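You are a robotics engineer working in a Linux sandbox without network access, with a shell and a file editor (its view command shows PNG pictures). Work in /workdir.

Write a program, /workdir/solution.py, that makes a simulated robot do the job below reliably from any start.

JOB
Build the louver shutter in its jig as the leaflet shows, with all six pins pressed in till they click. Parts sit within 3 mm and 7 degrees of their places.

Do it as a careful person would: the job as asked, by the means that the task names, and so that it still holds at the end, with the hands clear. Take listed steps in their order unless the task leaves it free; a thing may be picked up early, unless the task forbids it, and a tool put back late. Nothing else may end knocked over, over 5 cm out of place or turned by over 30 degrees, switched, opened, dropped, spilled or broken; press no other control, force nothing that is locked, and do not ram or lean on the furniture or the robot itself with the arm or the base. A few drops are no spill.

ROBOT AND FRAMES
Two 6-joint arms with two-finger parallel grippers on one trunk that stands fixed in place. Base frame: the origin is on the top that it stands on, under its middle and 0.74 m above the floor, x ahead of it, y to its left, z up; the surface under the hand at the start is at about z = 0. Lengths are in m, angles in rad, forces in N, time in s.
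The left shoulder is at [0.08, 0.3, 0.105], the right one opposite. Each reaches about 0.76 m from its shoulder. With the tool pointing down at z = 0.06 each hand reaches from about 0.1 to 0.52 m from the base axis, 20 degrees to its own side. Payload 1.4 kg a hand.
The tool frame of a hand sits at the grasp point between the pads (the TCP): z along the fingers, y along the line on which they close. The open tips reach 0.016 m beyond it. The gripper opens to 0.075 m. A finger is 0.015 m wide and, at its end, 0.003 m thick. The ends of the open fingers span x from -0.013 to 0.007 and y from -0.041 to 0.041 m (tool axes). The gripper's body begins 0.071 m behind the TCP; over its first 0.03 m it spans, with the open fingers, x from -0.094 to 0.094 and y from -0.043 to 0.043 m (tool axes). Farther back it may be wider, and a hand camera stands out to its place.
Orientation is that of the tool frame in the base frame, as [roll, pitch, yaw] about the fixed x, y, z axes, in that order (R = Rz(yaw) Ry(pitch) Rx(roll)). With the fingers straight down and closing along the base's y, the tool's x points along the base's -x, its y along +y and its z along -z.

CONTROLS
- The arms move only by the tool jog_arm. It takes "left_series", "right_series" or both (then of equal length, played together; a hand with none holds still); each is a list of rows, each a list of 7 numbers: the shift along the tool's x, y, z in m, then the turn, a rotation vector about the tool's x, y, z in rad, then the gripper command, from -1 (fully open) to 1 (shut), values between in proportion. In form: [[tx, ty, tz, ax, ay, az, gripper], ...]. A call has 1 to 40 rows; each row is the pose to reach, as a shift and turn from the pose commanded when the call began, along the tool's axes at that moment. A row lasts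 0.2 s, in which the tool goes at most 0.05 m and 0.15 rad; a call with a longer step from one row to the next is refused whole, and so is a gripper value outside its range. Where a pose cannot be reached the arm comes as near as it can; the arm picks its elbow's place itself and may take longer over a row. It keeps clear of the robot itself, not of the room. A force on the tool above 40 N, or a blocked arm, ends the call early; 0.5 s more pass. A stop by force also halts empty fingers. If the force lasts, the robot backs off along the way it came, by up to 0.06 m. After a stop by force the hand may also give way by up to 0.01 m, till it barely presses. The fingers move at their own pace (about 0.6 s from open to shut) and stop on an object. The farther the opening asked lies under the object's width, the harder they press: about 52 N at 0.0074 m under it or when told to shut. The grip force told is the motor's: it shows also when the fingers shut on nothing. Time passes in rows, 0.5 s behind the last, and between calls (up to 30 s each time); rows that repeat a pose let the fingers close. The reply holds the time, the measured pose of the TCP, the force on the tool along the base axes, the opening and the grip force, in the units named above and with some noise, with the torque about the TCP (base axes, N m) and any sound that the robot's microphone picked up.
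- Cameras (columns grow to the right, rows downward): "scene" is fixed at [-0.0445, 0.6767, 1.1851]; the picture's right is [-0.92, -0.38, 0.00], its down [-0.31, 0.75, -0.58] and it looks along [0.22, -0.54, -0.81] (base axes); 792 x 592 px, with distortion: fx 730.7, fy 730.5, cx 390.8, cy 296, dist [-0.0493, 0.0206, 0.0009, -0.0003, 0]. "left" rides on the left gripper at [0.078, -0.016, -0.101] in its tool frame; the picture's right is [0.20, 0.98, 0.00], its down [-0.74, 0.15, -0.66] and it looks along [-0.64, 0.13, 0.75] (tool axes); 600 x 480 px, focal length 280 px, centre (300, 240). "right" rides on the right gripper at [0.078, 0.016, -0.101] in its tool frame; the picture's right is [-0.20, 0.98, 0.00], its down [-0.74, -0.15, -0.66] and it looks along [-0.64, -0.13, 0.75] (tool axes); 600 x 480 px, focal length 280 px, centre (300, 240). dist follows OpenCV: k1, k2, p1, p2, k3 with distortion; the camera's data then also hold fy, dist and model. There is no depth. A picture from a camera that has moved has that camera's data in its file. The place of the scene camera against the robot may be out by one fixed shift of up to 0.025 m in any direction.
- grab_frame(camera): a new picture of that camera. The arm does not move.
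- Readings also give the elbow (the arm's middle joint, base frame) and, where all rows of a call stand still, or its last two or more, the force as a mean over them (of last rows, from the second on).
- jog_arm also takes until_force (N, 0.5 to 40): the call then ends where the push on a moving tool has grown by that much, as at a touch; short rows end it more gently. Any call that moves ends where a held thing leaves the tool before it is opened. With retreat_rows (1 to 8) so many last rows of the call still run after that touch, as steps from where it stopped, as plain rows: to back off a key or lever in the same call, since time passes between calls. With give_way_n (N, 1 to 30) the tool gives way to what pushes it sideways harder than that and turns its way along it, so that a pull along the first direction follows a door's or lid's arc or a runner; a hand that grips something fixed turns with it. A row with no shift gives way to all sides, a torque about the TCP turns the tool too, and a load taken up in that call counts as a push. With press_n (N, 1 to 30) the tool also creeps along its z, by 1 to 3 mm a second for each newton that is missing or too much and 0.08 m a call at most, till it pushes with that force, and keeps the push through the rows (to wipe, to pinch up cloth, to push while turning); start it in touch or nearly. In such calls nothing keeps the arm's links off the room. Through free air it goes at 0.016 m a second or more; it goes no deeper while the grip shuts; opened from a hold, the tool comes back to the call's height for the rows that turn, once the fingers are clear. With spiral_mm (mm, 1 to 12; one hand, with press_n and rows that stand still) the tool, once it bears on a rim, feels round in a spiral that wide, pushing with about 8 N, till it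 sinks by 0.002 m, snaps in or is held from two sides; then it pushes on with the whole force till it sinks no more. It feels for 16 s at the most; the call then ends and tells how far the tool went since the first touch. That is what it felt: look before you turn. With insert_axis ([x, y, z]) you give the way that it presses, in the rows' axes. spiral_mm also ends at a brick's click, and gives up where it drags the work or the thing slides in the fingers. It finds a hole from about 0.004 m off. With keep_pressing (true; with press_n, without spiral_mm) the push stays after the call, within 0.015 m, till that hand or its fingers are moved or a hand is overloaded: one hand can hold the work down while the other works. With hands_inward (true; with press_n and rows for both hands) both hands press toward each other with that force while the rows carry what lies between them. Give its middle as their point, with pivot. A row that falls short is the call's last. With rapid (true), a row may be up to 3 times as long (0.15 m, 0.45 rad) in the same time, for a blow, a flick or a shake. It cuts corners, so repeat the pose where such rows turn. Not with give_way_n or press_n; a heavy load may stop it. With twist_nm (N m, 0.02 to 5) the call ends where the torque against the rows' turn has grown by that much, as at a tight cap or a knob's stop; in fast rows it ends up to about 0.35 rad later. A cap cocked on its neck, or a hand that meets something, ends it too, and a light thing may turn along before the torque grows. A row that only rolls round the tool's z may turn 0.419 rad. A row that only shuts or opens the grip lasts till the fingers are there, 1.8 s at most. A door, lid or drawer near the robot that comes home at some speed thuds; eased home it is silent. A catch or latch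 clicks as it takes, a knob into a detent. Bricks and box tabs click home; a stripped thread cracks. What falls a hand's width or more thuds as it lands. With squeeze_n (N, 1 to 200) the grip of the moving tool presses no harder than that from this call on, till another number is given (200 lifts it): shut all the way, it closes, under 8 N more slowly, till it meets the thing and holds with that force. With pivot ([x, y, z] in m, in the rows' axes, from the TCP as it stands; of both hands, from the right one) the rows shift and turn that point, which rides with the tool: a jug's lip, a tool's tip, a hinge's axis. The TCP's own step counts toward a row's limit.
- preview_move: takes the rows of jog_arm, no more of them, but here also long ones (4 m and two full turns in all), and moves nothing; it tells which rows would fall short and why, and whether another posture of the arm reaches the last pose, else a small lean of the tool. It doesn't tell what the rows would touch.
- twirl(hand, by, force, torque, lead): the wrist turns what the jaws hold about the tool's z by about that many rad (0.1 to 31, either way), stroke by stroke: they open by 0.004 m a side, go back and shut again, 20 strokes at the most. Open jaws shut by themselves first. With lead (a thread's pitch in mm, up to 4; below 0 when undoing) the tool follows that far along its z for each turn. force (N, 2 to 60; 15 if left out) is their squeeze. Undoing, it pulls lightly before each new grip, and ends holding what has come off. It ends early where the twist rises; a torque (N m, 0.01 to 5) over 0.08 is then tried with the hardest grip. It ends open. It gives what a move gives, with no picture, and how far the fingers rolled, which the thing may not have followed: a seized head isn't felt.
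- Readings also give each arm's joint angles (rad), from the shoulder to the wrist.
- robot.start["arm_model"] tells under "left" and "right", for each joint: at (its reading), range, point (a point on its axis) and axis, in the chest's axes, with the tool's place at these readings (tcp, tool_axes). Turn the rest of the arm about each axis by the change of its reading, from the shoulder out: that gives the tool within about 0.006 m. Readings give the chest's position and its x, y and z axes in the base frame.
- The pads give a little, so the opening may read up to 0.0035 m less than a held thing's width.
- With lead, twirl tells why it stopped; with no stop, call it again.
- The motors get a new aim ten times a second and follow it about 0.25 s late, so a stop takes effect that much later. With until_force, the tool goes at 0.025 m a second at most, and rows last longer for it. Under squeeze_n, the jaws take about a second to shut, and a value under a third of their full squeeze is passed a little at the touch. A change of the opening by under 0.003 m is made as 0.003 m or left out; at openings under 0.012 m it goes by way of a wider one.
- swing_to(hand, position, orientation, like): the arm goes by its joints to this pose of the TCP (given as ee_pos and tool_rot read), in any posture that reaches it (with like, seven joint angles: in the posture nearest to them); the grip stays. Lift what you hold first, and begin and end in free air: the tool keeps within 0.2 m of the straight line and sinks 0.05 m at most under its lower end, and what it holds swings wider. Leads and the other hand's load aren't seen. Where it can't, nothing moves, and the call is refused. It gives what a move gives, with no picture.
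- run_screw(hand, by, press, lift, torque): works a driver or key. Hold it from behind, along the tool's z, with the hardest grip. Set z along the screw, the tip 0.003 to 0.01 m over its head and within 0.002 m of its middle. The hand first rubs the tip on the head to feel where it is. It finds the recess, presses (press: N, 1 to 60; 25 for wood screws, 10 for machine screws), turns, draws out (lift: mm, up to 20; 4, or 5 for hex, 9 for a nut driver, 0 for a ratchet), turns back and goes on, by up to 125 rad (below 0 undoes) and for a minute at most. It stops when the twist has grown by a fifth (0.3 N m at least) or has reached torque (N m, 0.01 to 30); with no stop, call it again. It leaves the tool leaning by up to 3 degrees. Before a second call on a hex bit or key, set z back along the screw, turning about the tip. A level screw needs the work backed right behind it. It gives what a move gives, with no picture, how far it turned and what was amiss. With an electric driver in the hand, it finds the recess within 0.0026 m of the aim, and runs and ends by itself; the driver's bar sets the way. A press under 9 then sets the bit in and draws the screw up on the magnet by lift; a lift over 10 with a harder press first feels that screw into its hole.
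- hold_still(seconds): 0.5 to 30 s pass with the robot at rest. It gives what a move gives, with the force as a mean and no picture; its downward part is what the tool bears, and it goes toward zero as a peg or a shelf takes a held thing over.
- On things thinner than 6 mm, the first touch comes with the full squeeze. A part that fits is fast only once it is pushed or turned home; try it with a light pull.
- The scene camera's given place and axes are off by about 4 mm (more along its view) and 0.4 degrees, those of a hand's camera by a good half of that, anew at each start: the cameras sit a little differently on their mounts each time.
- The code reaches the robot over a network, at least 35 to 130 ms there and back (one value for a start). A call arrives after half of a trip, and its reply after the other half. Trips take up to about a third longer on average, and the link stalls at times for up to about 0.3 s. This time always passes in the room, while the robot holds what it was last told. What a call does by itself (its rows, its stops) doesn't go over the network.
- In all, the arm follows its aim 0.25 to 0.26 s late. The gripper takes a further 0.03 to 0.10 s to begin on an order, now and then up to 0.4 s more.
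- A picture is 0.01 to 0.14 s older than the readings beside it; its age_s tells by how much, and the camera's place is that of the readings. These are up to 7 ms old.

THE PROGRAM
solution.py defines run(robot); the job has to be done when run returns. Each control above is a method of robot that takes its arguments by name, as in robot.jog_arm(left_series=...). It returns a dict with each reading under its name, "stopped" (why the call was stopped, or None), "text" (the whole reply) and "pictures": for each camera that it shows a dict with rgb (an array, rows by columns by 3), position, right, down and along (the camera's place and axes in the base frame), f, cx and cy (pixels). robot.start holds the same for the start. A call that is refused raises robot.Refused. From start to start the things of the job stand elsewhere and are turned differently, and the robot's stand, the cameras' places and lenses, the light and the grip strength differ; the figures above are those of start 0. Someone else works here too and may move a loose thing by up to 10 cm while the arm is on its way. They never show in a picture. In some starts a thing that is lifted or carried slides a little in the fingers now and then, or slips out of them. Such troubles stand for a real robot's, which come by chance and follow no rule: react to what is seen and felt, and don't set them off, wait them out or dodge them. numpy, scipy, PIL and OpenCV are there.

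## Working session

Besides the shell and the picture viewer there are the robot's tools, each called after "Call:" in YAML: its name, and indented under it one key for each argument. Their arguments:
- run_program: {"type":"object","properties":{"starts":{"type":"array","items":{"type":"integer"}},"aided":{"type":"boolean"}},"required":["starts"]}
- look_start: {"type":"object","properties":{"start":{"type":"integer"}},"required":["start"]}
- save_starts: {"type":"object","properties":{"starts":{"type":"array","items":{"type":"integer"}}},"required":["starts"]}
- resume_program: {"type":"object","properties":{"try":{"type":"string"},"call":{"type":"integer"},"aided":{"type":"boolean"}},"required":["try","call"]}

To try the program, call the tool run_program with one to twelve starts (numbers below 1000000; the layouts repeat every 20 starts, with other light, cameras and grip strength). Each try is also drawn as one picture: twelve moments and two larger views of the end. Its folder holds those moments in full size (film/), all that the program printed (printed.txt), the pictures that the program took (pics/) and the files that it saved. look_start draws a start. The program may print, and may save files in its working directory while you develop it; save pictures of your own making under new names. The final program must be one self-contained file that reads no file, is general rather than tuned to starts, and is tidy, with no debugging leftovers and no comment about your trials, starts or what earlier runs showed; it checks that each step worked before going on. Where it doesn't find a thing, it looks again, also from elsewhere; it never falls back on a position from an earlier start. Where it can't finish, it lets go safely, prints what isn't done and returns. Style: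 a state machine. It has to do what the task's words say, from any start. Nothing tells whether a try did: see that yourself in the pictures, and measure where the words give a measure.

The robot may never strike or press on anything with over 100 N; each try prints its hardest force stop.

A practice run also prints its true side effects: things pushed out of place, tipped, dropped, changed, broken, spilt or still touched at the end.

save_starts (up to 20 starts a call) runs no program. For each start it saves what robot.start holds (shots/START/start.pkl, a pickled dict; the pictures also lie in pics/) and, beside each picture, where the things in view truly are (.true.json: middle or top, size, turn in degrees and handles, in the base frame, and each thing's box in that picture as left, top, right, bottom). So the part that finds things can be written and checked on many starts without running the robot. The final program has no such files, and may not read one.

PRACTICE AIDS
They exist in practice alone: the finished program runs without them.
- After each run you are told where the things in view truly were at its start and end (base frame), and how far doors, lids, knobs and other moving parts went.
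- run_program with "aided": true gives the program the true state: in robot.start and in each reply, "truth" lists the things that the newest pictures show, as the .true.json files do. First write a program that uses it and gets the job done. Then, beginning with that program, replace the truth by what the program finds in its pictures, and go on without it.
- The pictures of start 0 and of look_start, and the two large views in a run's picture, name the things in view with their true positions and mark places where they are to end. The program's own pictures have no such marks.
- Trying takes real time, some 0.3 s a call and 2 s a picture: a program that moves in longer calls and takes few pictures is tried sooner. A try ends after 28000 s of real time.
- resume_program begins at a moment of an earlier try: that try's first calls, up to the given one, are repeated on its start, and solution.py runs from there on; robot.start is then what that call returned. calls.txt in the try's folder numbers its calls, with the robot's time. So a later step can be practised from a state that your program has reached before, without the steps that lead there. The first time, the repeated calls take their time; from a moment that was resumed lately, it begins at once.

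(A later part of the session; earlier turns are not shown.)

```bash
cd /workdir; cat src/e_arm.py src/f_plan.py
```

```text
# ---------------------------------------------------------------- the arms

class Trouble(Exception):
    """A step did not work out; the state machine decides what to try next."""


class Missing(Trouble):
    """A part is not where it was taken to be."""

    def __init__(self, part):
        super().__init__(f"a {part.kind} is not where it was")
        self.part = part


def read_pose(reply, side):
    return pose(reply[side + "_ee_pos"], Rotation.from_euler("xyz", reply[side + "_tool_rot"]).as_matrix())


def camera_pose(picture):
    axes = np.c_[picture["right"], picture["down"], picture["along"]]
    return pose(picture["position"], Rotation.from_matrix(axes).as_matrix())


class Arm:
    """Moves one hand to true poses in the jig's frame, allowing for its joints' errors and friction."""

    STICTION = np.array([4, 7, 7, 14, 13, 11]) * 1e-3       # how far a command may lead a joint that stands still
    SIGNS = np.array(list(product(SIDES, repeat=6)))

    def __init__(self, robot, side, scene):
        start = robot.start
        self.robot, self.side, self.scene = robot, side, scene
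        self.aim = read_pose(start, side)                   # the pose last commanded
        self.mount = inverse(self.aim) @ camera_pose(start["pictures"][side])
        self.chain = Chain(start["arm_model"][side], pose(start["chest position"], np.transpose(start["chest axes"])), self.mount[:3, 3])
        self.model = Calibration(self.chain, np.eye(4), self.chain.solve(self.aim)[0])
        self.bias = np.zeros(6)
        self.asked = self.opening = start[side + "_opening"]
        self.reply, self.heard = start, ""
        self.held, self.in_hand, self.grip = None, np.eye(4), None
        self.play = 1.0                                     # how unsure the held part's place in the fingers is
        self.failures = []                                  # poses at which a pick came to nothing
        self.hand = Body("hand", hand_shape(75), pose(Z))
        scene.append(self.hand)

    @property
    def tool(self):
        return self.model.tool()

    @property
    def others(self):
        return [body for body in self.scene if body not in (self.held, self.hand)]

    @property
    def force(self):
        return np.linalg.norm(self.reply[self.side + "_wrist_force"])

    def reaches(self, T, margin=0.02):
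        return self.model.margin(T) > margin

    def take_reading(self, reply, strained=False):
        self.reply, self.opening = reply, reply[self.side + "_opening"]
        self.heard += str(reply.get("heard", ""))
        self.model.follow(self.chain.solve(read_pose(reply, self.side))[0], strained)
        self.carry()

    def carry(self):
        self.hand.pose, self.hand.shape = self.tool, hand_shape(round(self.opening / MM))
        if self.held is not None:
            self.held.pose, self.held.aloft = self.tool @ self.in_hand, True

    def hold(self, body, in_hand):
        self.held, self.in_hand = body, in_hand
        self.carry()

    def jog(self, aims, strained=False, **options):
        """Sends commanded poses as rows, with more rows in between where a step is too long."""
        grip = float(np.clip(1 - 2 * self.asked / FULL_OPENING, -1, 1))
        steps = []
        for before, aim in zip([self.aim] + aims, aims):
            size = gap(before, aim)
            count = int(max(np.linalg.norm(size[:3]) / 0.045, np.linalg.norm(size[3:]) / 0.14)) + 1
            steps += [between(before, aim, (k + 1) / count) for k in range(count)]
        for first in range(0, len(steps), 40):
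            moves = [inverse(self.aim) @ aim for aim in steps[first:first + 40]]
            rows = [[*map(float, move[:3, 3]), *map(float, turn_of(move[:3, :3])), grip] for move in moves]
            reply = self.robot.jog_arm(**{self.side + "_series": rows}, **options)
            self.aim = steps[first + len(rows) - 1]
            self.take_reading(reply, strained)
            if reply["stopped"]:
                self.aim = read_pose(reply, self.side)
                self.take_reading(self.robot.hold_still(seconds=0.8), strained)
            if self.held is not None and self.opening < self.grip.width - 4 * MM:
                part, self.held = self.held, None
                raise Missing(part)
            if reply["stopped"]:
                return False
            if "out of reach" in reply["text"]:
                self.anchor()
                return first + 40 >= len(steps)
        return True

    def anchor(self):
        """Commands the pose that the tool has, so that it is known again what the rows count from."""
        self.aim = read_pose(self.reply, self.side)
        position, orientation, joints = (self.reply[self.side + name] for name in ("_ee_pos", "_tool_rot", "_joint angles"))
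        self.take_reading(self.robot.swing_to(hand=self.side, position=position, orientation=orientation, like=joints))

    def follow(self, path, tremor=(), **options):
        """Takes the joints along a path. A tremor, which hardly moves the tool, frees them from their friction."""
        path = np.array(path) + self.bias
        if len(tremor):
            tool, points, axes = self.chain.forward(path[-1])
            patterns = self.SIGNS * self.STICTION
            quietest = np.linalg.norm(patterns @ np.cross(axes, tool[:3, 3] - points), axis=1).argmin()
            path += np.outer(tremor * (-1) ** np.arange(len(path)), patterns[quietest])
        return self.jog([self.chain.forward(q)[0] for q in path], **options)

    def line(self, goals, step):
        """The joints' path along straight lines as far as it is in reach, and whether all of it is."""
        steps = [self.tool]
        for goal in goals:
            before = steps[-1]
            size = gap(before, goal)
            count = int(max(np.linalg.norm(size[:3]), 0.1 * np.linalg.norm(size[3:])) / step) + 1
            steps += [between(before, goal, (k + 1) / count) for k in range(count)]
        margin = self.model.margin(np.array(steps))
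        reached = np.cumprod(margin[1:] > min(margin[0], 0) - 0.02).sum()
        return [self.model.readings_for(T) for T in steps[1:reached + 1]], reached == len(steps) - 1

    def slide(self, goal, step=0.006):
        """Moves briskly in a straight line toward the goal, as far as the arm reaches."""
        path = self.line([goal], step)[0]
        return bool(path) and self.follow(path)

    def creep(self, *goals, step=0.002, tremor=2.0, **options):
        """Moves slowly and exactly through the goals, with a tremor that dies away at the last."""
        path, whole = self.line(goals, step)
        if not whole:
            raise Trouble("a straight move is out of reach")
        return self.follow(path + path[-1:] * 11, np.r_[np.full(len(path), tremor), np.linspace(tremor, 0, 12)[1:]], **options)

    def settle(self, goal, tolerance=1.2 * MM, step=0.004):
        """Creeps to a pose in free air until the readings say that it is reached, and learns how the arm droops."""
        for _ in range(4):
            if not self.creep(goal, step=step, tremor=2.4):
                raise Trouble("the arm was stopped")
            miss = gap(self.tool, goal)
            self.bias += 0.3 * np.clip(self.model.readings_for(goal) - self.model.q, -0.006, 0.006)
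            if np.linalg.norm(miss[:3]) + 0.04 * np.linalg.norm(miss[3:]) < tolerance:
                return
            self.make_sure_of(goal, 0.007)

    def outer_points(self):
        points = np.concatenate([hand_points(round(max(self.opening, self.asked) / MM)), WRIST])
        if self.held is not None:
            points = np.concatenate([points, apply(self.in_hand, self.held.shape.points)])
        return points

    def way_to(self, goal):
        """A path of the joints through free air: straight, or with the shoulder raised, or bent at random."""
        start, end = self.model.q, self.model.readings_for(goal)
        count = int(max(np.linalg.norm(gap(self.tool, goal)[:3]) / 0.025, np.abs(end - start).max() / 0.1)) + 3
        points, others = self.outer_points(), self.others
        bends = [-lift * np.eye(6)[1] for lift in np.arange(0, 0.5, 0.05)]
        bends += [RANDOM.normal((0, -0.15, 0, 0, 0, 0), size * np.array([1, 1, 1, 1, 1, 2])) for size in np.linspace(0.1, 0.4, 150)]
        for k, bend in enumerate(bends):
            phase = np.linspace(0, np.pi, count + 1 + int(np.abs(bend).max() / 0.04))
            path = start + np.outer((1 - np.cos(phase)) / 2, end - start) + np.outer(np.minimum(1.6 * np.sin(phase), 1), bend)
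            margin = self.chain.margin(path)
            if margin.min() < min(margin[0], margin[-1], 0) - 0.03:
                continue
            steps = np.array([self.model.tool_at(q) for q in path])
            room = clearance(apply_each(steps, points), others).min(1)
            slopes = [room[end] + 0.2 * np.linalg.norm(steps[:, :3, 3] - steps[end, :3, 3], axis=1) for end in (0, -1)]
            if np.all(room > np.minimum(np.minimum(*slopes), 0.025 if k < 60 else 0.014) - 0.002):
                return path[1:]
        raise Trouble("there is no free way")

    def travel(self, goal):
        if not self.reaches(goal, 0):
            raise Trouble("a pose is out of reach")
        if not self.follow(self.way_to(goal)):
            raise Trouble("the arm was stopped on its way")
        self.make_sure_of(goal, 0.02)

    def make_sure_of(self, goal, tolerance):
        """Where the robot keeps the hand from a pose, that posture is shunned from now on."""
        if np.linalg.norm(gap(self.tool, goal)[:3]) > tolerance:
            self.model.shunned.append(self.model.readings_for(goal))
            raise Trouble("the arm falls short")

    def open_to(self, opening):
        self.asked = opening
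        self.jog([self.aim] * 3)

    def let_go(self, opening):
        if self.held is not None:
            self.held.aloft, self.held = False, None
        self.open_to(opening)

    def withdraw(self, distance):
        self.slide(self.tool @ pose(distance * self.grip.away))

    def rise(self, distance):
        self.slide(shifted(self.tool, distance * Z), step=0.005)

    @contextmanager
    def backing_off(self, distance):
        """Whatever goes wrong at close quarters, the hand first leaves the way it came."""
        try:
            yield
        except Trouble:
            self.withdraw(distance)
            raise

    def park(self):
        spot = np.array([-0.02, 0.43 if self.side == "left" else -0.43, 0.14])
        outward = spot - apply(self.model.base, self.chain.points[0])
        goal = pose(spot, upright(np.arctan2(outward[1], outward[0]), 0.12))
        if np.linalg.norm(gap(self.tool, goal)[:3]) > 0.03:
            self.travel(goal)

    def view_of(self, picture):
        view = View(picture, self.mount)
        view.hidden = hand_mask(view, self.opening)
        view.camera = self.tool @ self.mount
        return view

    def picture(self):
        return self.robot.grab_frame(camera=self.side)["pictures"][self.side]

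    def snap(self):
        return self.view_of(self.picture())

    def orient(self, view, landmarks, play, widen=1.0):
        """Corrects the arm's calibration by the landmarks as the view shows them; tells whether it did."""
        rest = [body for body in self.others if body not in landmarks]
        doubt = widen * (2 * self.model.doubt(view.eye) + spread(0.5, 0.15) + play)
        match = locate_camera(view, landmarks, rest, [] if self.held is None else [self.held], doubt)
        good = match.count >= (45 if len(landmarks) == 1 else 30) and match.share > 0.55
        if good:
            self.model.learn(self.mount, view.camera, match.information, play)
            self.carry()
        view.camera = self.tool @ self.mount
        return good

    def look(self, frame=None):
        """Takes a picture and orients the arm by the jig, or by the frame, which has some play in it, if enough of that shows."""
        view, jig = self.snap(), [body for body in self.scene if body.fixed]
        view.oriented = (frame is not None and self.orient(view, [frame], FRAME_PLAY)
                         or self.orient(view, jig, 0) or self.orient(view, jig, 0, 10))
        return view

    def find_jig(self, picture):
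        """Calibrates the camera on the fingers and finds the jig without knowing where it stands."""
        mount, match = locate_mount(picture, self.mount, self.opening)
        if match.share < 0.75:
            return False
        self.mount = mount
        view = self.view_of(picture)
        camera = view.camera = self.chain.forward(self.model.q)[0] @ mount
        shown = [body for body in self.scene if len(body.shape.edges)]
        tried = []
        for guess in jig_guesses(view, shown):
            view.camera = inverse(guess) @ camera
            match = locate_camera(view, shown, [], [], spread(12, 2.5))
            tried.append((match.count * match.share, match, view.camera, guess))
        _, match, camera, guess = max(tried, key=lambda t: t[0])
        if match.count < 200 or match.share < 0.7:
            return False
        self.model = Calibration(self.chain, pose(-guess[:3, 3]), self.model.q)
        self.model.learn(mount, camera, match.information)
        self.carry()
        return True


# ---------------------------------------------------------------- grips and plans

HALF_TURNS = np.array([np.eye(4)] + [pose(rotation=turn(np.pi * axis)) for axis in (X, Y, Z)])
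SPINS = np.array([pose(rotation=turn(angle * DEG * Z)) for angle in range(0, 360, 10)])


class Grip:
    """A way to hold a part: the tool's pose in the part's frame, and the way back in the tool's own."""

    def __init__(self, place, away, width, opening, cost, spot):
        self.pose, self.away, self.width, self.opening, self.cost, self.spot = place, away, width, opening, cost, spot

    @property
    def final(self):
        """Whether a part can be fitted with this grip."""
        return self.spot in ("sides", "end")

    def on(self, part_pose, back=0.0):
        return part_pose @ self.pose @ pose(back * self.away)

    def turned(self, symmetry):
        return Grip(symmetry @ self.pose, self.away, self.width, self.opening, self.cost, self.spot)


def plank_grips(shape, spot, opening, depths, alongs):
    """Grips on a plank's "sides", as it is fitted, or on its "top" and bottom; earlier values are preferred."""
    quarter = int(spot == "top")
    width, height = np.roll(shape.boxes[0, 1, 1:], quarter)
    grips = []
    for (i, along), (k, depth), pitch in product(enumerate(alongs), enumerate(depths), np.arange(-3, 7) * 0.1):
        R = upright(0, pitch)
        place = pose((along * MM - TIP * R[0, 2], 0, height - depth * MM - np.min(TIP_CORNERS @ R[2])), R)
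        grips.append(Grip(pose(rotation=turn(quarter * 90 * DEG * X)) @ place, R[2], 2 * width, opening * MM,
                          0.2 * i + 0.3 * k + abs(pitch) + 2 * pitch ** 2 + quarter, spot))
    return grips


def pin_grips():
    """Grips on a pin's "shank", from its side or its point, on its "head" from the side, and on that from the "end"."""
    grips = []

    def add_shank(place, away, cost):
        grips.extend(Grip(place, away, 5.6 * MM, opening * MM, cost + extra, "shank") for opening, extra in ((21, 0), (14, 0.3), (10, 1.2)))

    pad = np.concatenate([finger_slice(z, 1, 0, 0.5) for z in np.arange(-8, 15.6, 0.5)]) * MM
    level = pose(rotation=turn(90 * DEG * Y))
    for backward, pitch, depth in product((0, 1), np.arange(-30, 31, 10) * DEG, (5, 3.5)):
        R = upright(np.pi * backward, pitch)
        along, _, height = R @ pad.T
        lift = -depth * MM - height.min()
        at_axis, by_head = along[height + lift < 0], along[height + lift < 7.5 * MM]
        cost = 0.2 * (5 - depth) + 0.5 * abs(pitch) + 3 * max(abs(pitch) - 0.35, 0)
        shift = 3 * MM - by_head.min()
        contact = 11.8 * MM - shift - at_axis.min()
        if contact > 4.5 * MM:
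            add_shank(level @ pose((shift, 0, lift), R), R[2], cost + 0.5 * backward + 0.1 * (8.8 - contact / MM))
        if backward:
            grips += [Grip(level @ pose((-1.2 * MM - at_axis.max(), 0, lift), R), R[2], 15 * MM, opening * MM, cost + extra, "head")
                      for opening, extra in ((23, 0), (19, 0.9))]
    for tilt in np.array([0, 20, -20, 38, -38]) * DEG:
        R, point = turn(tilt * Y), np.array([(1 + 6 * tilt) * MM, 0, TIP])
        origin = point + R[:, 2] * (np.max((TIP_CORNERS - point) @ R[:, 2]) + 3 * MM)
        add_shank(inverse(pose(origin, R)), -R[:, 2], 0.2 + 0.3 * abs(tilt))
    for tilt in np.array([0, 10, 20, 30, 38, 44]) * DEG:
        R, point = turn(tilt * Y) @ DOWN, np.array([(1 + 6 * tilt) * MM, 0, TIP])
        origin = point + R[:, 2] * (np.min((TIP_CORNERS - point) @ R[:, 2]) - 1.5 * MM)
        grips.append(Grip(inverse(pose(origin, R)), R[:, 2], 15 * MM, 24 * MM, 3 * tilt ** 2, "end"))
    return grips


class Kind:
    """What there is to know for handling one kind of part; lengths count along a seat's z."""

    def __init__(self, symmetries, grips, hover, shortfall=0.0):
        self.symmetries, self.basic_grips, self.hover, self.shortfall = symmetries, grips, hover, shortfall
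        self.grips = [grip.turned(symmetry) for grip in grips for symmetry in symmetries]


KINDS = {
    "rail": Kind(HALF_TURNS, plank_grips(RAIL, "sides", 48, (13,), (-15, 0, 15, -35, 35))
                 + plank_grips(RAIL, "top", 46, (13,), (0, -35, 35)), 0.045),
    "slat": Kind(HALF_TURNS, plank_grips(SLAT, "sides", 22, (9, 6), (-15, 0, 15, -35, 35))
                 + plank_grips(SLAT, "top", 43, (8, 4.5), (0, -25, 25, -45, 45)), 0.068, 0.023),
    "strip": Kind(HALF_TURNS, plank_grips(STRIP, "sides", 46, (6,), (0, -20, 20, -45, 45))
                  + plank_grips(STRIP, "top", 24, (12,), (0, -50, 50)), 0.03),
    "pin": Kind(SPINS, pin_grips(), 0.035),
}


def hand_room(tools, opening, bodies):
    """How far the hand stays from the bodies at the tightest of the poses."""
    return clearance(apply_each(np.array(tools), hand_points(round(opening / MM))), bodies).min()


def obstacles(arm, part):
    return [body for body in arm.scene if body.kind != "hand" and body is not part]


def shortfall(arm, part, seat, in_hand, width):
    """How far before its seat a part has to be let go for the hand to stay clear; None if too far."""
    for short in np.r_[np.arange(0, KINDS[part.kind].shortfall, 3 * MM), KINDS[part.kind].shortfall]:
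        if hand_room([seat @ pose(short * Z) @ inverse(in_hand)], width, obstacles(arm, part)) > (0.5 * MM if short else -0.5 * MM):
            return short
    return None


def berth(arm, part, seat, in_hand, width):
    """The cost of fitting a part as it lies in a hand, and its pose in the hand as the seat has it."""
    kind = KINDS[part.kind]
    grips = kind.symmetries @ inverse(in_hand)
    ease = np.minimum(*(arm.model.ease(seat @ pose(height * Z) @ grips) for height in (0, kind.hover)))
    ease[(seat @ grips)[:, 2, 2] > -0.55] = -1
    for k in np.argsort(-ease)[:6]:
        short = shortfall(arm, part, seat, inverse(grips[k]), width) if ease[k] > 0 else None
        if short is not None:
            return 3 * (0.35 - ease[k]) + 10 * short, inverse(grips[k])
    return np.inf, None


def fitting_grips(arm, part, seat):
    """The grips with which an arm could fit a part, each with its cost."""
    costs = [(grip.cost + berth(arm, part, seat, inverse(grip.pose), grip.width)[0], grip) for grip in KINDS[part.kind].basic_grips if grip.final]
    return [(cost, grip) for cost, grip in costs if cost < np.inf]


def pick_grips(arm, part):
    """The grips with which an arm reaches a resting part from above, each with its cost, the cheapest first."""
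    grips = [grip for grip in KINDS[part.kind].grips if part.pose[2, :3] @ grip.pose[:3, 2] < -0.65]
    if not grips:
        return []
    tools = np.array([[grip.on(part.pose, back) for grip in grips] for back in (0, 0.035)])
    ease = arm.model.ease(tools).min(0)
    costs = np.array([grip.cost for grip in grips]) + 3 * (0.35 - ease) + 2 * np.abs(tools[0, :, 2, 1])
    for failure in arm.failures:
        costs += np.exp(-np.sum(((tools[0] - failure)[:, :3] / (0.7, 0.7, 0.7, 0.03)) ** 2, (1, 2)))
    return [(costs[k], grips[k]) for k in np.argsort(costs) if ease[k] > 0]


def pick_room(arm, part, grip):
    tools = [shifted(grip.on(part.pose, back * MM), 2 * MM * Z) for back in (0, 7, 15, 30)]
    return hand_room(tools, grip.opening, obstacles(arm, part)) + part.leeway


def plan_pick(arms, parts, seat):
    """The part, arm and grip with which a seat is filled most easily, handovers included; planks go by their turn."""
    final = {arm: min([cost for cost, _ in fitting_grips(arm, parts[0], seat)] + [9]) for arm in arms}
    options = []
    for part, (arm, other) in product(parts, (arms, arms[::-1])):
        for cost, grip in pick_grips(arm, part):
            passed = {"shank": 1 + final[other], "head": 1.5 + final[arm]}.get(grip.spot, min(1 + final[other], 2 + final[arm]))
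            cost += part.doubt + (0 if part.kind == "pin" else 4 * parts.index(part))
            options.append((cost + (0 if grip.spot == "sides" else passed), cost, passed, part, arm, grip))
    best, plan = np.inf, None
    for least, cost, passed, part, arm, grip in sorted(options, key=lambda o: o[0]):
        if least >= best:
            break
        room = pick_room(arm, part, grip)
        if room > 1.2 * MM:
            direct = berth(arm, part, seat, inverse(grip.pose), grip.width)[0] if grip.spot == "sides" else np.inf
            cost += min(direct, passed) + 0.4 * max(4 - room / MM, 0)
            if cost < best:
                best, plan = cost, (part, arm, grip)
    return plan


def plan_touch(arms, part, top):
    """The arm whose shut fingertips get at a point on top of a part most easily, and its tool's pose there."""
    tools = np.array([pose(top, upright(yaw * DEG, pitch)) @ pose((-1 * MM, 0, -TIP)) for yaw in range(0, 360, 30) for pitch in (0, 0.2, 0.4)])
    room = np.array([hand_room([tool], 0, obstacles(arms[0], part)) for tool in tools])
    merit = np.array([arm.model.ease(tools) + 50 * np.minimum(room, 2 * MM) - 0.5 * tools[:, 2, 2] for arm in arms])
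    which, k = np.unravel_index(merit.argmax(), merit.shape)
    return arms[which], tools[k]


def room_between_hands(giver, grip):
    """The least gap between the hands while a grip takes over what the giver holds."""
    giving, part = pose(Z), pose(Z) @ giver.in_hand
    closed = [Body("hand", hand_shape(round(width / MM)), T) for width, T in ((giver.grip.width, giving), (grip.width, grip.on(part)))]
    coming = hand_room([grip.on(part, back * MM) for back in (0, 12, 35)], grip.opening, closed[:1])
    if coming < 2 * MM:
        return coming
    return min(coming, hand_room([giving @ pose(back * MM * giver.grip.away) for back in (0, 12, 35)], giver.grip.opening, closed[1:]))


def meeting(giver, taker, options):
    """The best of the taker's grips, and a pose in the air at which both hands reach the part at ease."""
    middle = apply(giver.model.base, (0.27, 0, 0.16))
    giving = np.array([inverse(giver.in_hand) @ pose(back * giver.grip.away) for back in (0, 0.05)])

    def score(places, chosen):
        total = -2 * places[:, 2, 3] - 0.25 * np.array([options[k][0] for k in chosen])
        taking = np.array([[grip.on(np.eye(4), back) for _, grip in options] for back in (0, 0.06)])[:, chosen]
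        ease = []
        for arm, tools in ((giver, places @ giving[:, None]), (taker, places @ taking)):
            ease.append(arm.model.ease(tools).min(0))
            lowest = apply_each(tools[0], HAND_CORNERS)[..., 2].min(1)
            total += 0.12 * -(tools[0] @ arm.mount)[:, 2, 2] - 10 * np.maximum(0.085 - lowest, 0)
        return total + ease[0] + ease[1] + np.where(np.minimum(*ease) > 0.03, 0, 3 * np.minimum(*ease) - 1), np.minimum(*ease)

    count = 4000
    places = poses(middle + RANDOM.uniform(-1, 1, (count, 3)) * (0.07, 0.1, 0.05), Rotation.from_quat(RANDOM.normal(size=(count, 4))).as_matrix())
    chosen = RANDOM.integers(len(options), size=count)
    for size in (0.3, 0.15, 0.07):
        order = np.argsort(-score(places, chosen)[0])[:30]
        order = np.r_[order, np.repeat(order, 30)]
        nudge = size * RANDOM.normal(size=(len(order), 6)) * (np.arange(len(order)) >= 30)[:, None]
        places = poses(np.clip(places[order, :3, 3] + 0.1 * nudge[:, :3], middle - (0.09, 0.14, 0.06), middle + (0.09, 0.14, 0.07)),
                       Rotation.from_rotvec(nudge[:, 3:]).as_matrix() @ places[order, :3, :3])
        chosen = chosen[order]
    total, ease = score(places, chosen)
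    around = obstacles(giver, giver.held)
    for k in np.argsort(-total)[:150]:
        grip = options[chosen[k]][1]
        tools = [grip.on(places[k], back) for back in (0, 0.06)] + list(places[k] @ giving)
        if ease[k] > 0.03 and min(hand_room(tools, 0.03, around), clearance(apply(places[k], giver.held.shape.points), around).min()) > 0.02:
            return grip, places[k]
    return None


def plan_pass(giver, taker, seat):
    """A handover after which the taker can fit the part, or else one that lets the giver take it anew."""
    kind = KINDS[giver.held.kind]
    relays = [(grip.cost, grip) for grip in kind.basic_grips if grip.spot in ("sides", "shank")]
    for wanted in (fitting_grips(taker, giver.held, seat), relays):
        options = []
        for cost, basic in sorted(wanted, key=lambda w: w[0]):
            if len(options) >= 16 and cost > min(option[0] for option in options) + 0.8:
                break
            for grip in map(basic.turned, kind.symmetries[::max(len(kind.symmetries) // 12, 1)]):
                room = room_between_hands(giver, grip) / MM
                crossed = 1 - abs((giver.in_hand @ grip.pose)[1, 1]) if giver.held.kind == "pin" else 1
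                if room > 2:
                    options.append((cost + 0.5 * max(4.5 - room, 0) + 0.05 * max(10 - room, 0) + 0.5 * (1 - crossed), grip))
        options.sort(key=lambda o: o[0])
        for count in (16, 60) if options else ():
            plan = meeting(giver, taker, options[:count])
            if plan is not None:
                return plan
    return None


def in_sight(view, targets, bodies, reach):
    """How squarely from above a view shows each target within a range."""
    sight = targets - view.eye
    distance = np.linalg.norm(sight, axis=1)
    shown = view.shows(view.project(targets), 25) & (distance < reach) & (cast(view.eye, unit(sight), bodies)[0] > distance - 12 * MM)
    return shown * -sight[:, 2] / distance


def vantage(arms, targets, weights, reach):
    """The arm and pose from which a camera has most of the weighted targets in view within a range."""
    count, best, around = 500, (0, None, None), obstacles(arms[0], None)
    spots = targets[RANDOM.choice(len(targets), count, p=weights / weights.sum())]
    for arm in arms:
        spots[:, 2] = np.maximum(reach * RANDOM.uniform(0.3, 0.45, count), 0.085)
        places = spots + RANDOM.normal(size=(count, 3)) * (0.05, 0.05, 0)
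        outward = places - apply(arm.model.base, arm.chain.points[0])
        yaws = np.arctan2(outward[:, 1], outward[:, 0]) + RANDOM.normal(0, 0.6, count)
        tools = poses(places, [upright(yaw, pitch) for yaw, pitch in zip(yaws, RANDOM.uniform(-0.35, 0.6, count))])
        view = arm.view_of(arm.robot.start["pictures"][arm.side])
        for tool in tools[arm.model.ease(tools) > 0.05]:
            view.camera = tool @ arm.mount
            if weights @ in_sight(view, targets, [], reach) > best[0] and hand_room([tool], arm.opening, around) > 0.025:
                best = max(best, (weights @ in_sight(view, targets, around, reach), arm, tool), key=lambda b: b[0])
    if best[1] is None:
        raise Trouble("no camera gets a view")
    return best[1:]


def resting_place(arm):
    """A pose of the tool at which what it holds lies level and free, away from the frame."""
    part, count = arm.held, 4000
    around, points = obstacles(arm, part), apply(arm.in_hand, part.shape.filling)
    spots = RANDOM.uniform((-0.16, -0.52, 0), (0.22, 0.52, 0), (count, 3))
    level = min((upright(0, pitch) for pitch in np.arange(-0.7, 0.9, 0.02)), key=lambda R: np.ptp(points @ R[2]))
    tools = poses(spots, turns(Z, RANDOM.uniform(-np.pi, np.pi, count)) @ level)
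    thirds = depths(tools, points, around).reshape(count, 3, -1).max(2)
    tools[:, 2, 3] = np.maximum(thirds.max(1), depths(tools, TIP_CORNERS, around).max(1)) + 1 * MM
    even = tools[:, 2, 3] - thirds[:, [0, 2]].min(1) < 3.5 * MM
    if part.kind == "pin":
        ground = depths(tools, (0.025 * SPINS[::4, :3, 0]) @ level + arm.in_hand[:3, 3], around)
        even = np.ptp(ground, axis=1) < 1 * MM
    outside = np.all(np.any(np.abs(apply_each(tools, points)[..., :2]) > (0.125, 0.21), axis=2), axis=1)
    tools = tools[even & outside & (arm.model.ease(tools) > 0.1)]
    others = [body for body in around if body.kind not in ("jig", "frame")]
    for least in (0.02, 0.005):
        for tool in tools[np.argsort(-arm.model.ease(tools))]:
            if clearance(apply(tool, points) + 0.03 * Z, around).min() > 0.02 and clearance(apply(tool, points), others, False).min() > least \
                    and hand_room([shifted(tool, 3 * MM * Z)], arm.grip.opening, around) > 2 * MM:
                return tool
    raise Trouble(f"there is no place to put the {part.kind} down")
```

```bash
cd /workdir; for s in 21 24 30 38 27; do echo == $s; grep -n -i "trouble\|leant\|ROOM\|roll" runs/025_start$s/log.txt | cut -c1-200 | head -30; done
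```

```text
== 21
== 24
296:260 MAKE_ROOM t=669 cpu=107 pin 5 
360:319 MAKE_ROOM t=851 cpu=167 pin 6 
361:322    r roll_aside<make_room orient ok 253 0.94 [-0.0 -1.0 0.6 -0.0 -0.1 -0.1]
362:323    r settle<roll_aside<make_room< miss [-0.4 -0.1 0.4 -0.2 0.1 0.3] F [-4.0 -0.1 -0.5] 0.0
363:324    r roll_aside<make_room miss [1.4 1.1 2.9 0.3 -0.8 0.2] F [5.6 1.3 7.6] 0.0
364:327    r sight<roll_aside<make_room<r orient ok 224 0.95 [-0.1 0.4 0.4 -0.0 -0.0 0.0]
== 30
280:244 MAKE_ROOM t=668 cpu=118 pin 6 
282:244 MAKE_ROOM t=668 cpu=119 pin 6 
283:247    r roll_aside<make_room orient ok 220 0.93 [0.7 0.9 0.2 0.0 -0.1 0.2]
284:248    r settle<roll_aside<make_room< miss [0.5 -0.7 -0.4 -0.1 -0.1 0.1] F [0.5 -0.1 -0.7] 0.0
285:249    r roll_aside<make_room miss [-2.8 0.5 1.4 0.3 0.6 -0.2] F [-1.1 1.0 5.1] 0.0
286:252    r sight<roll_aside<make_room<r orient ok 190 0.89 [0.2 0.4 -0.2 0.0 0.0 0.1]
== 38
== 27
```

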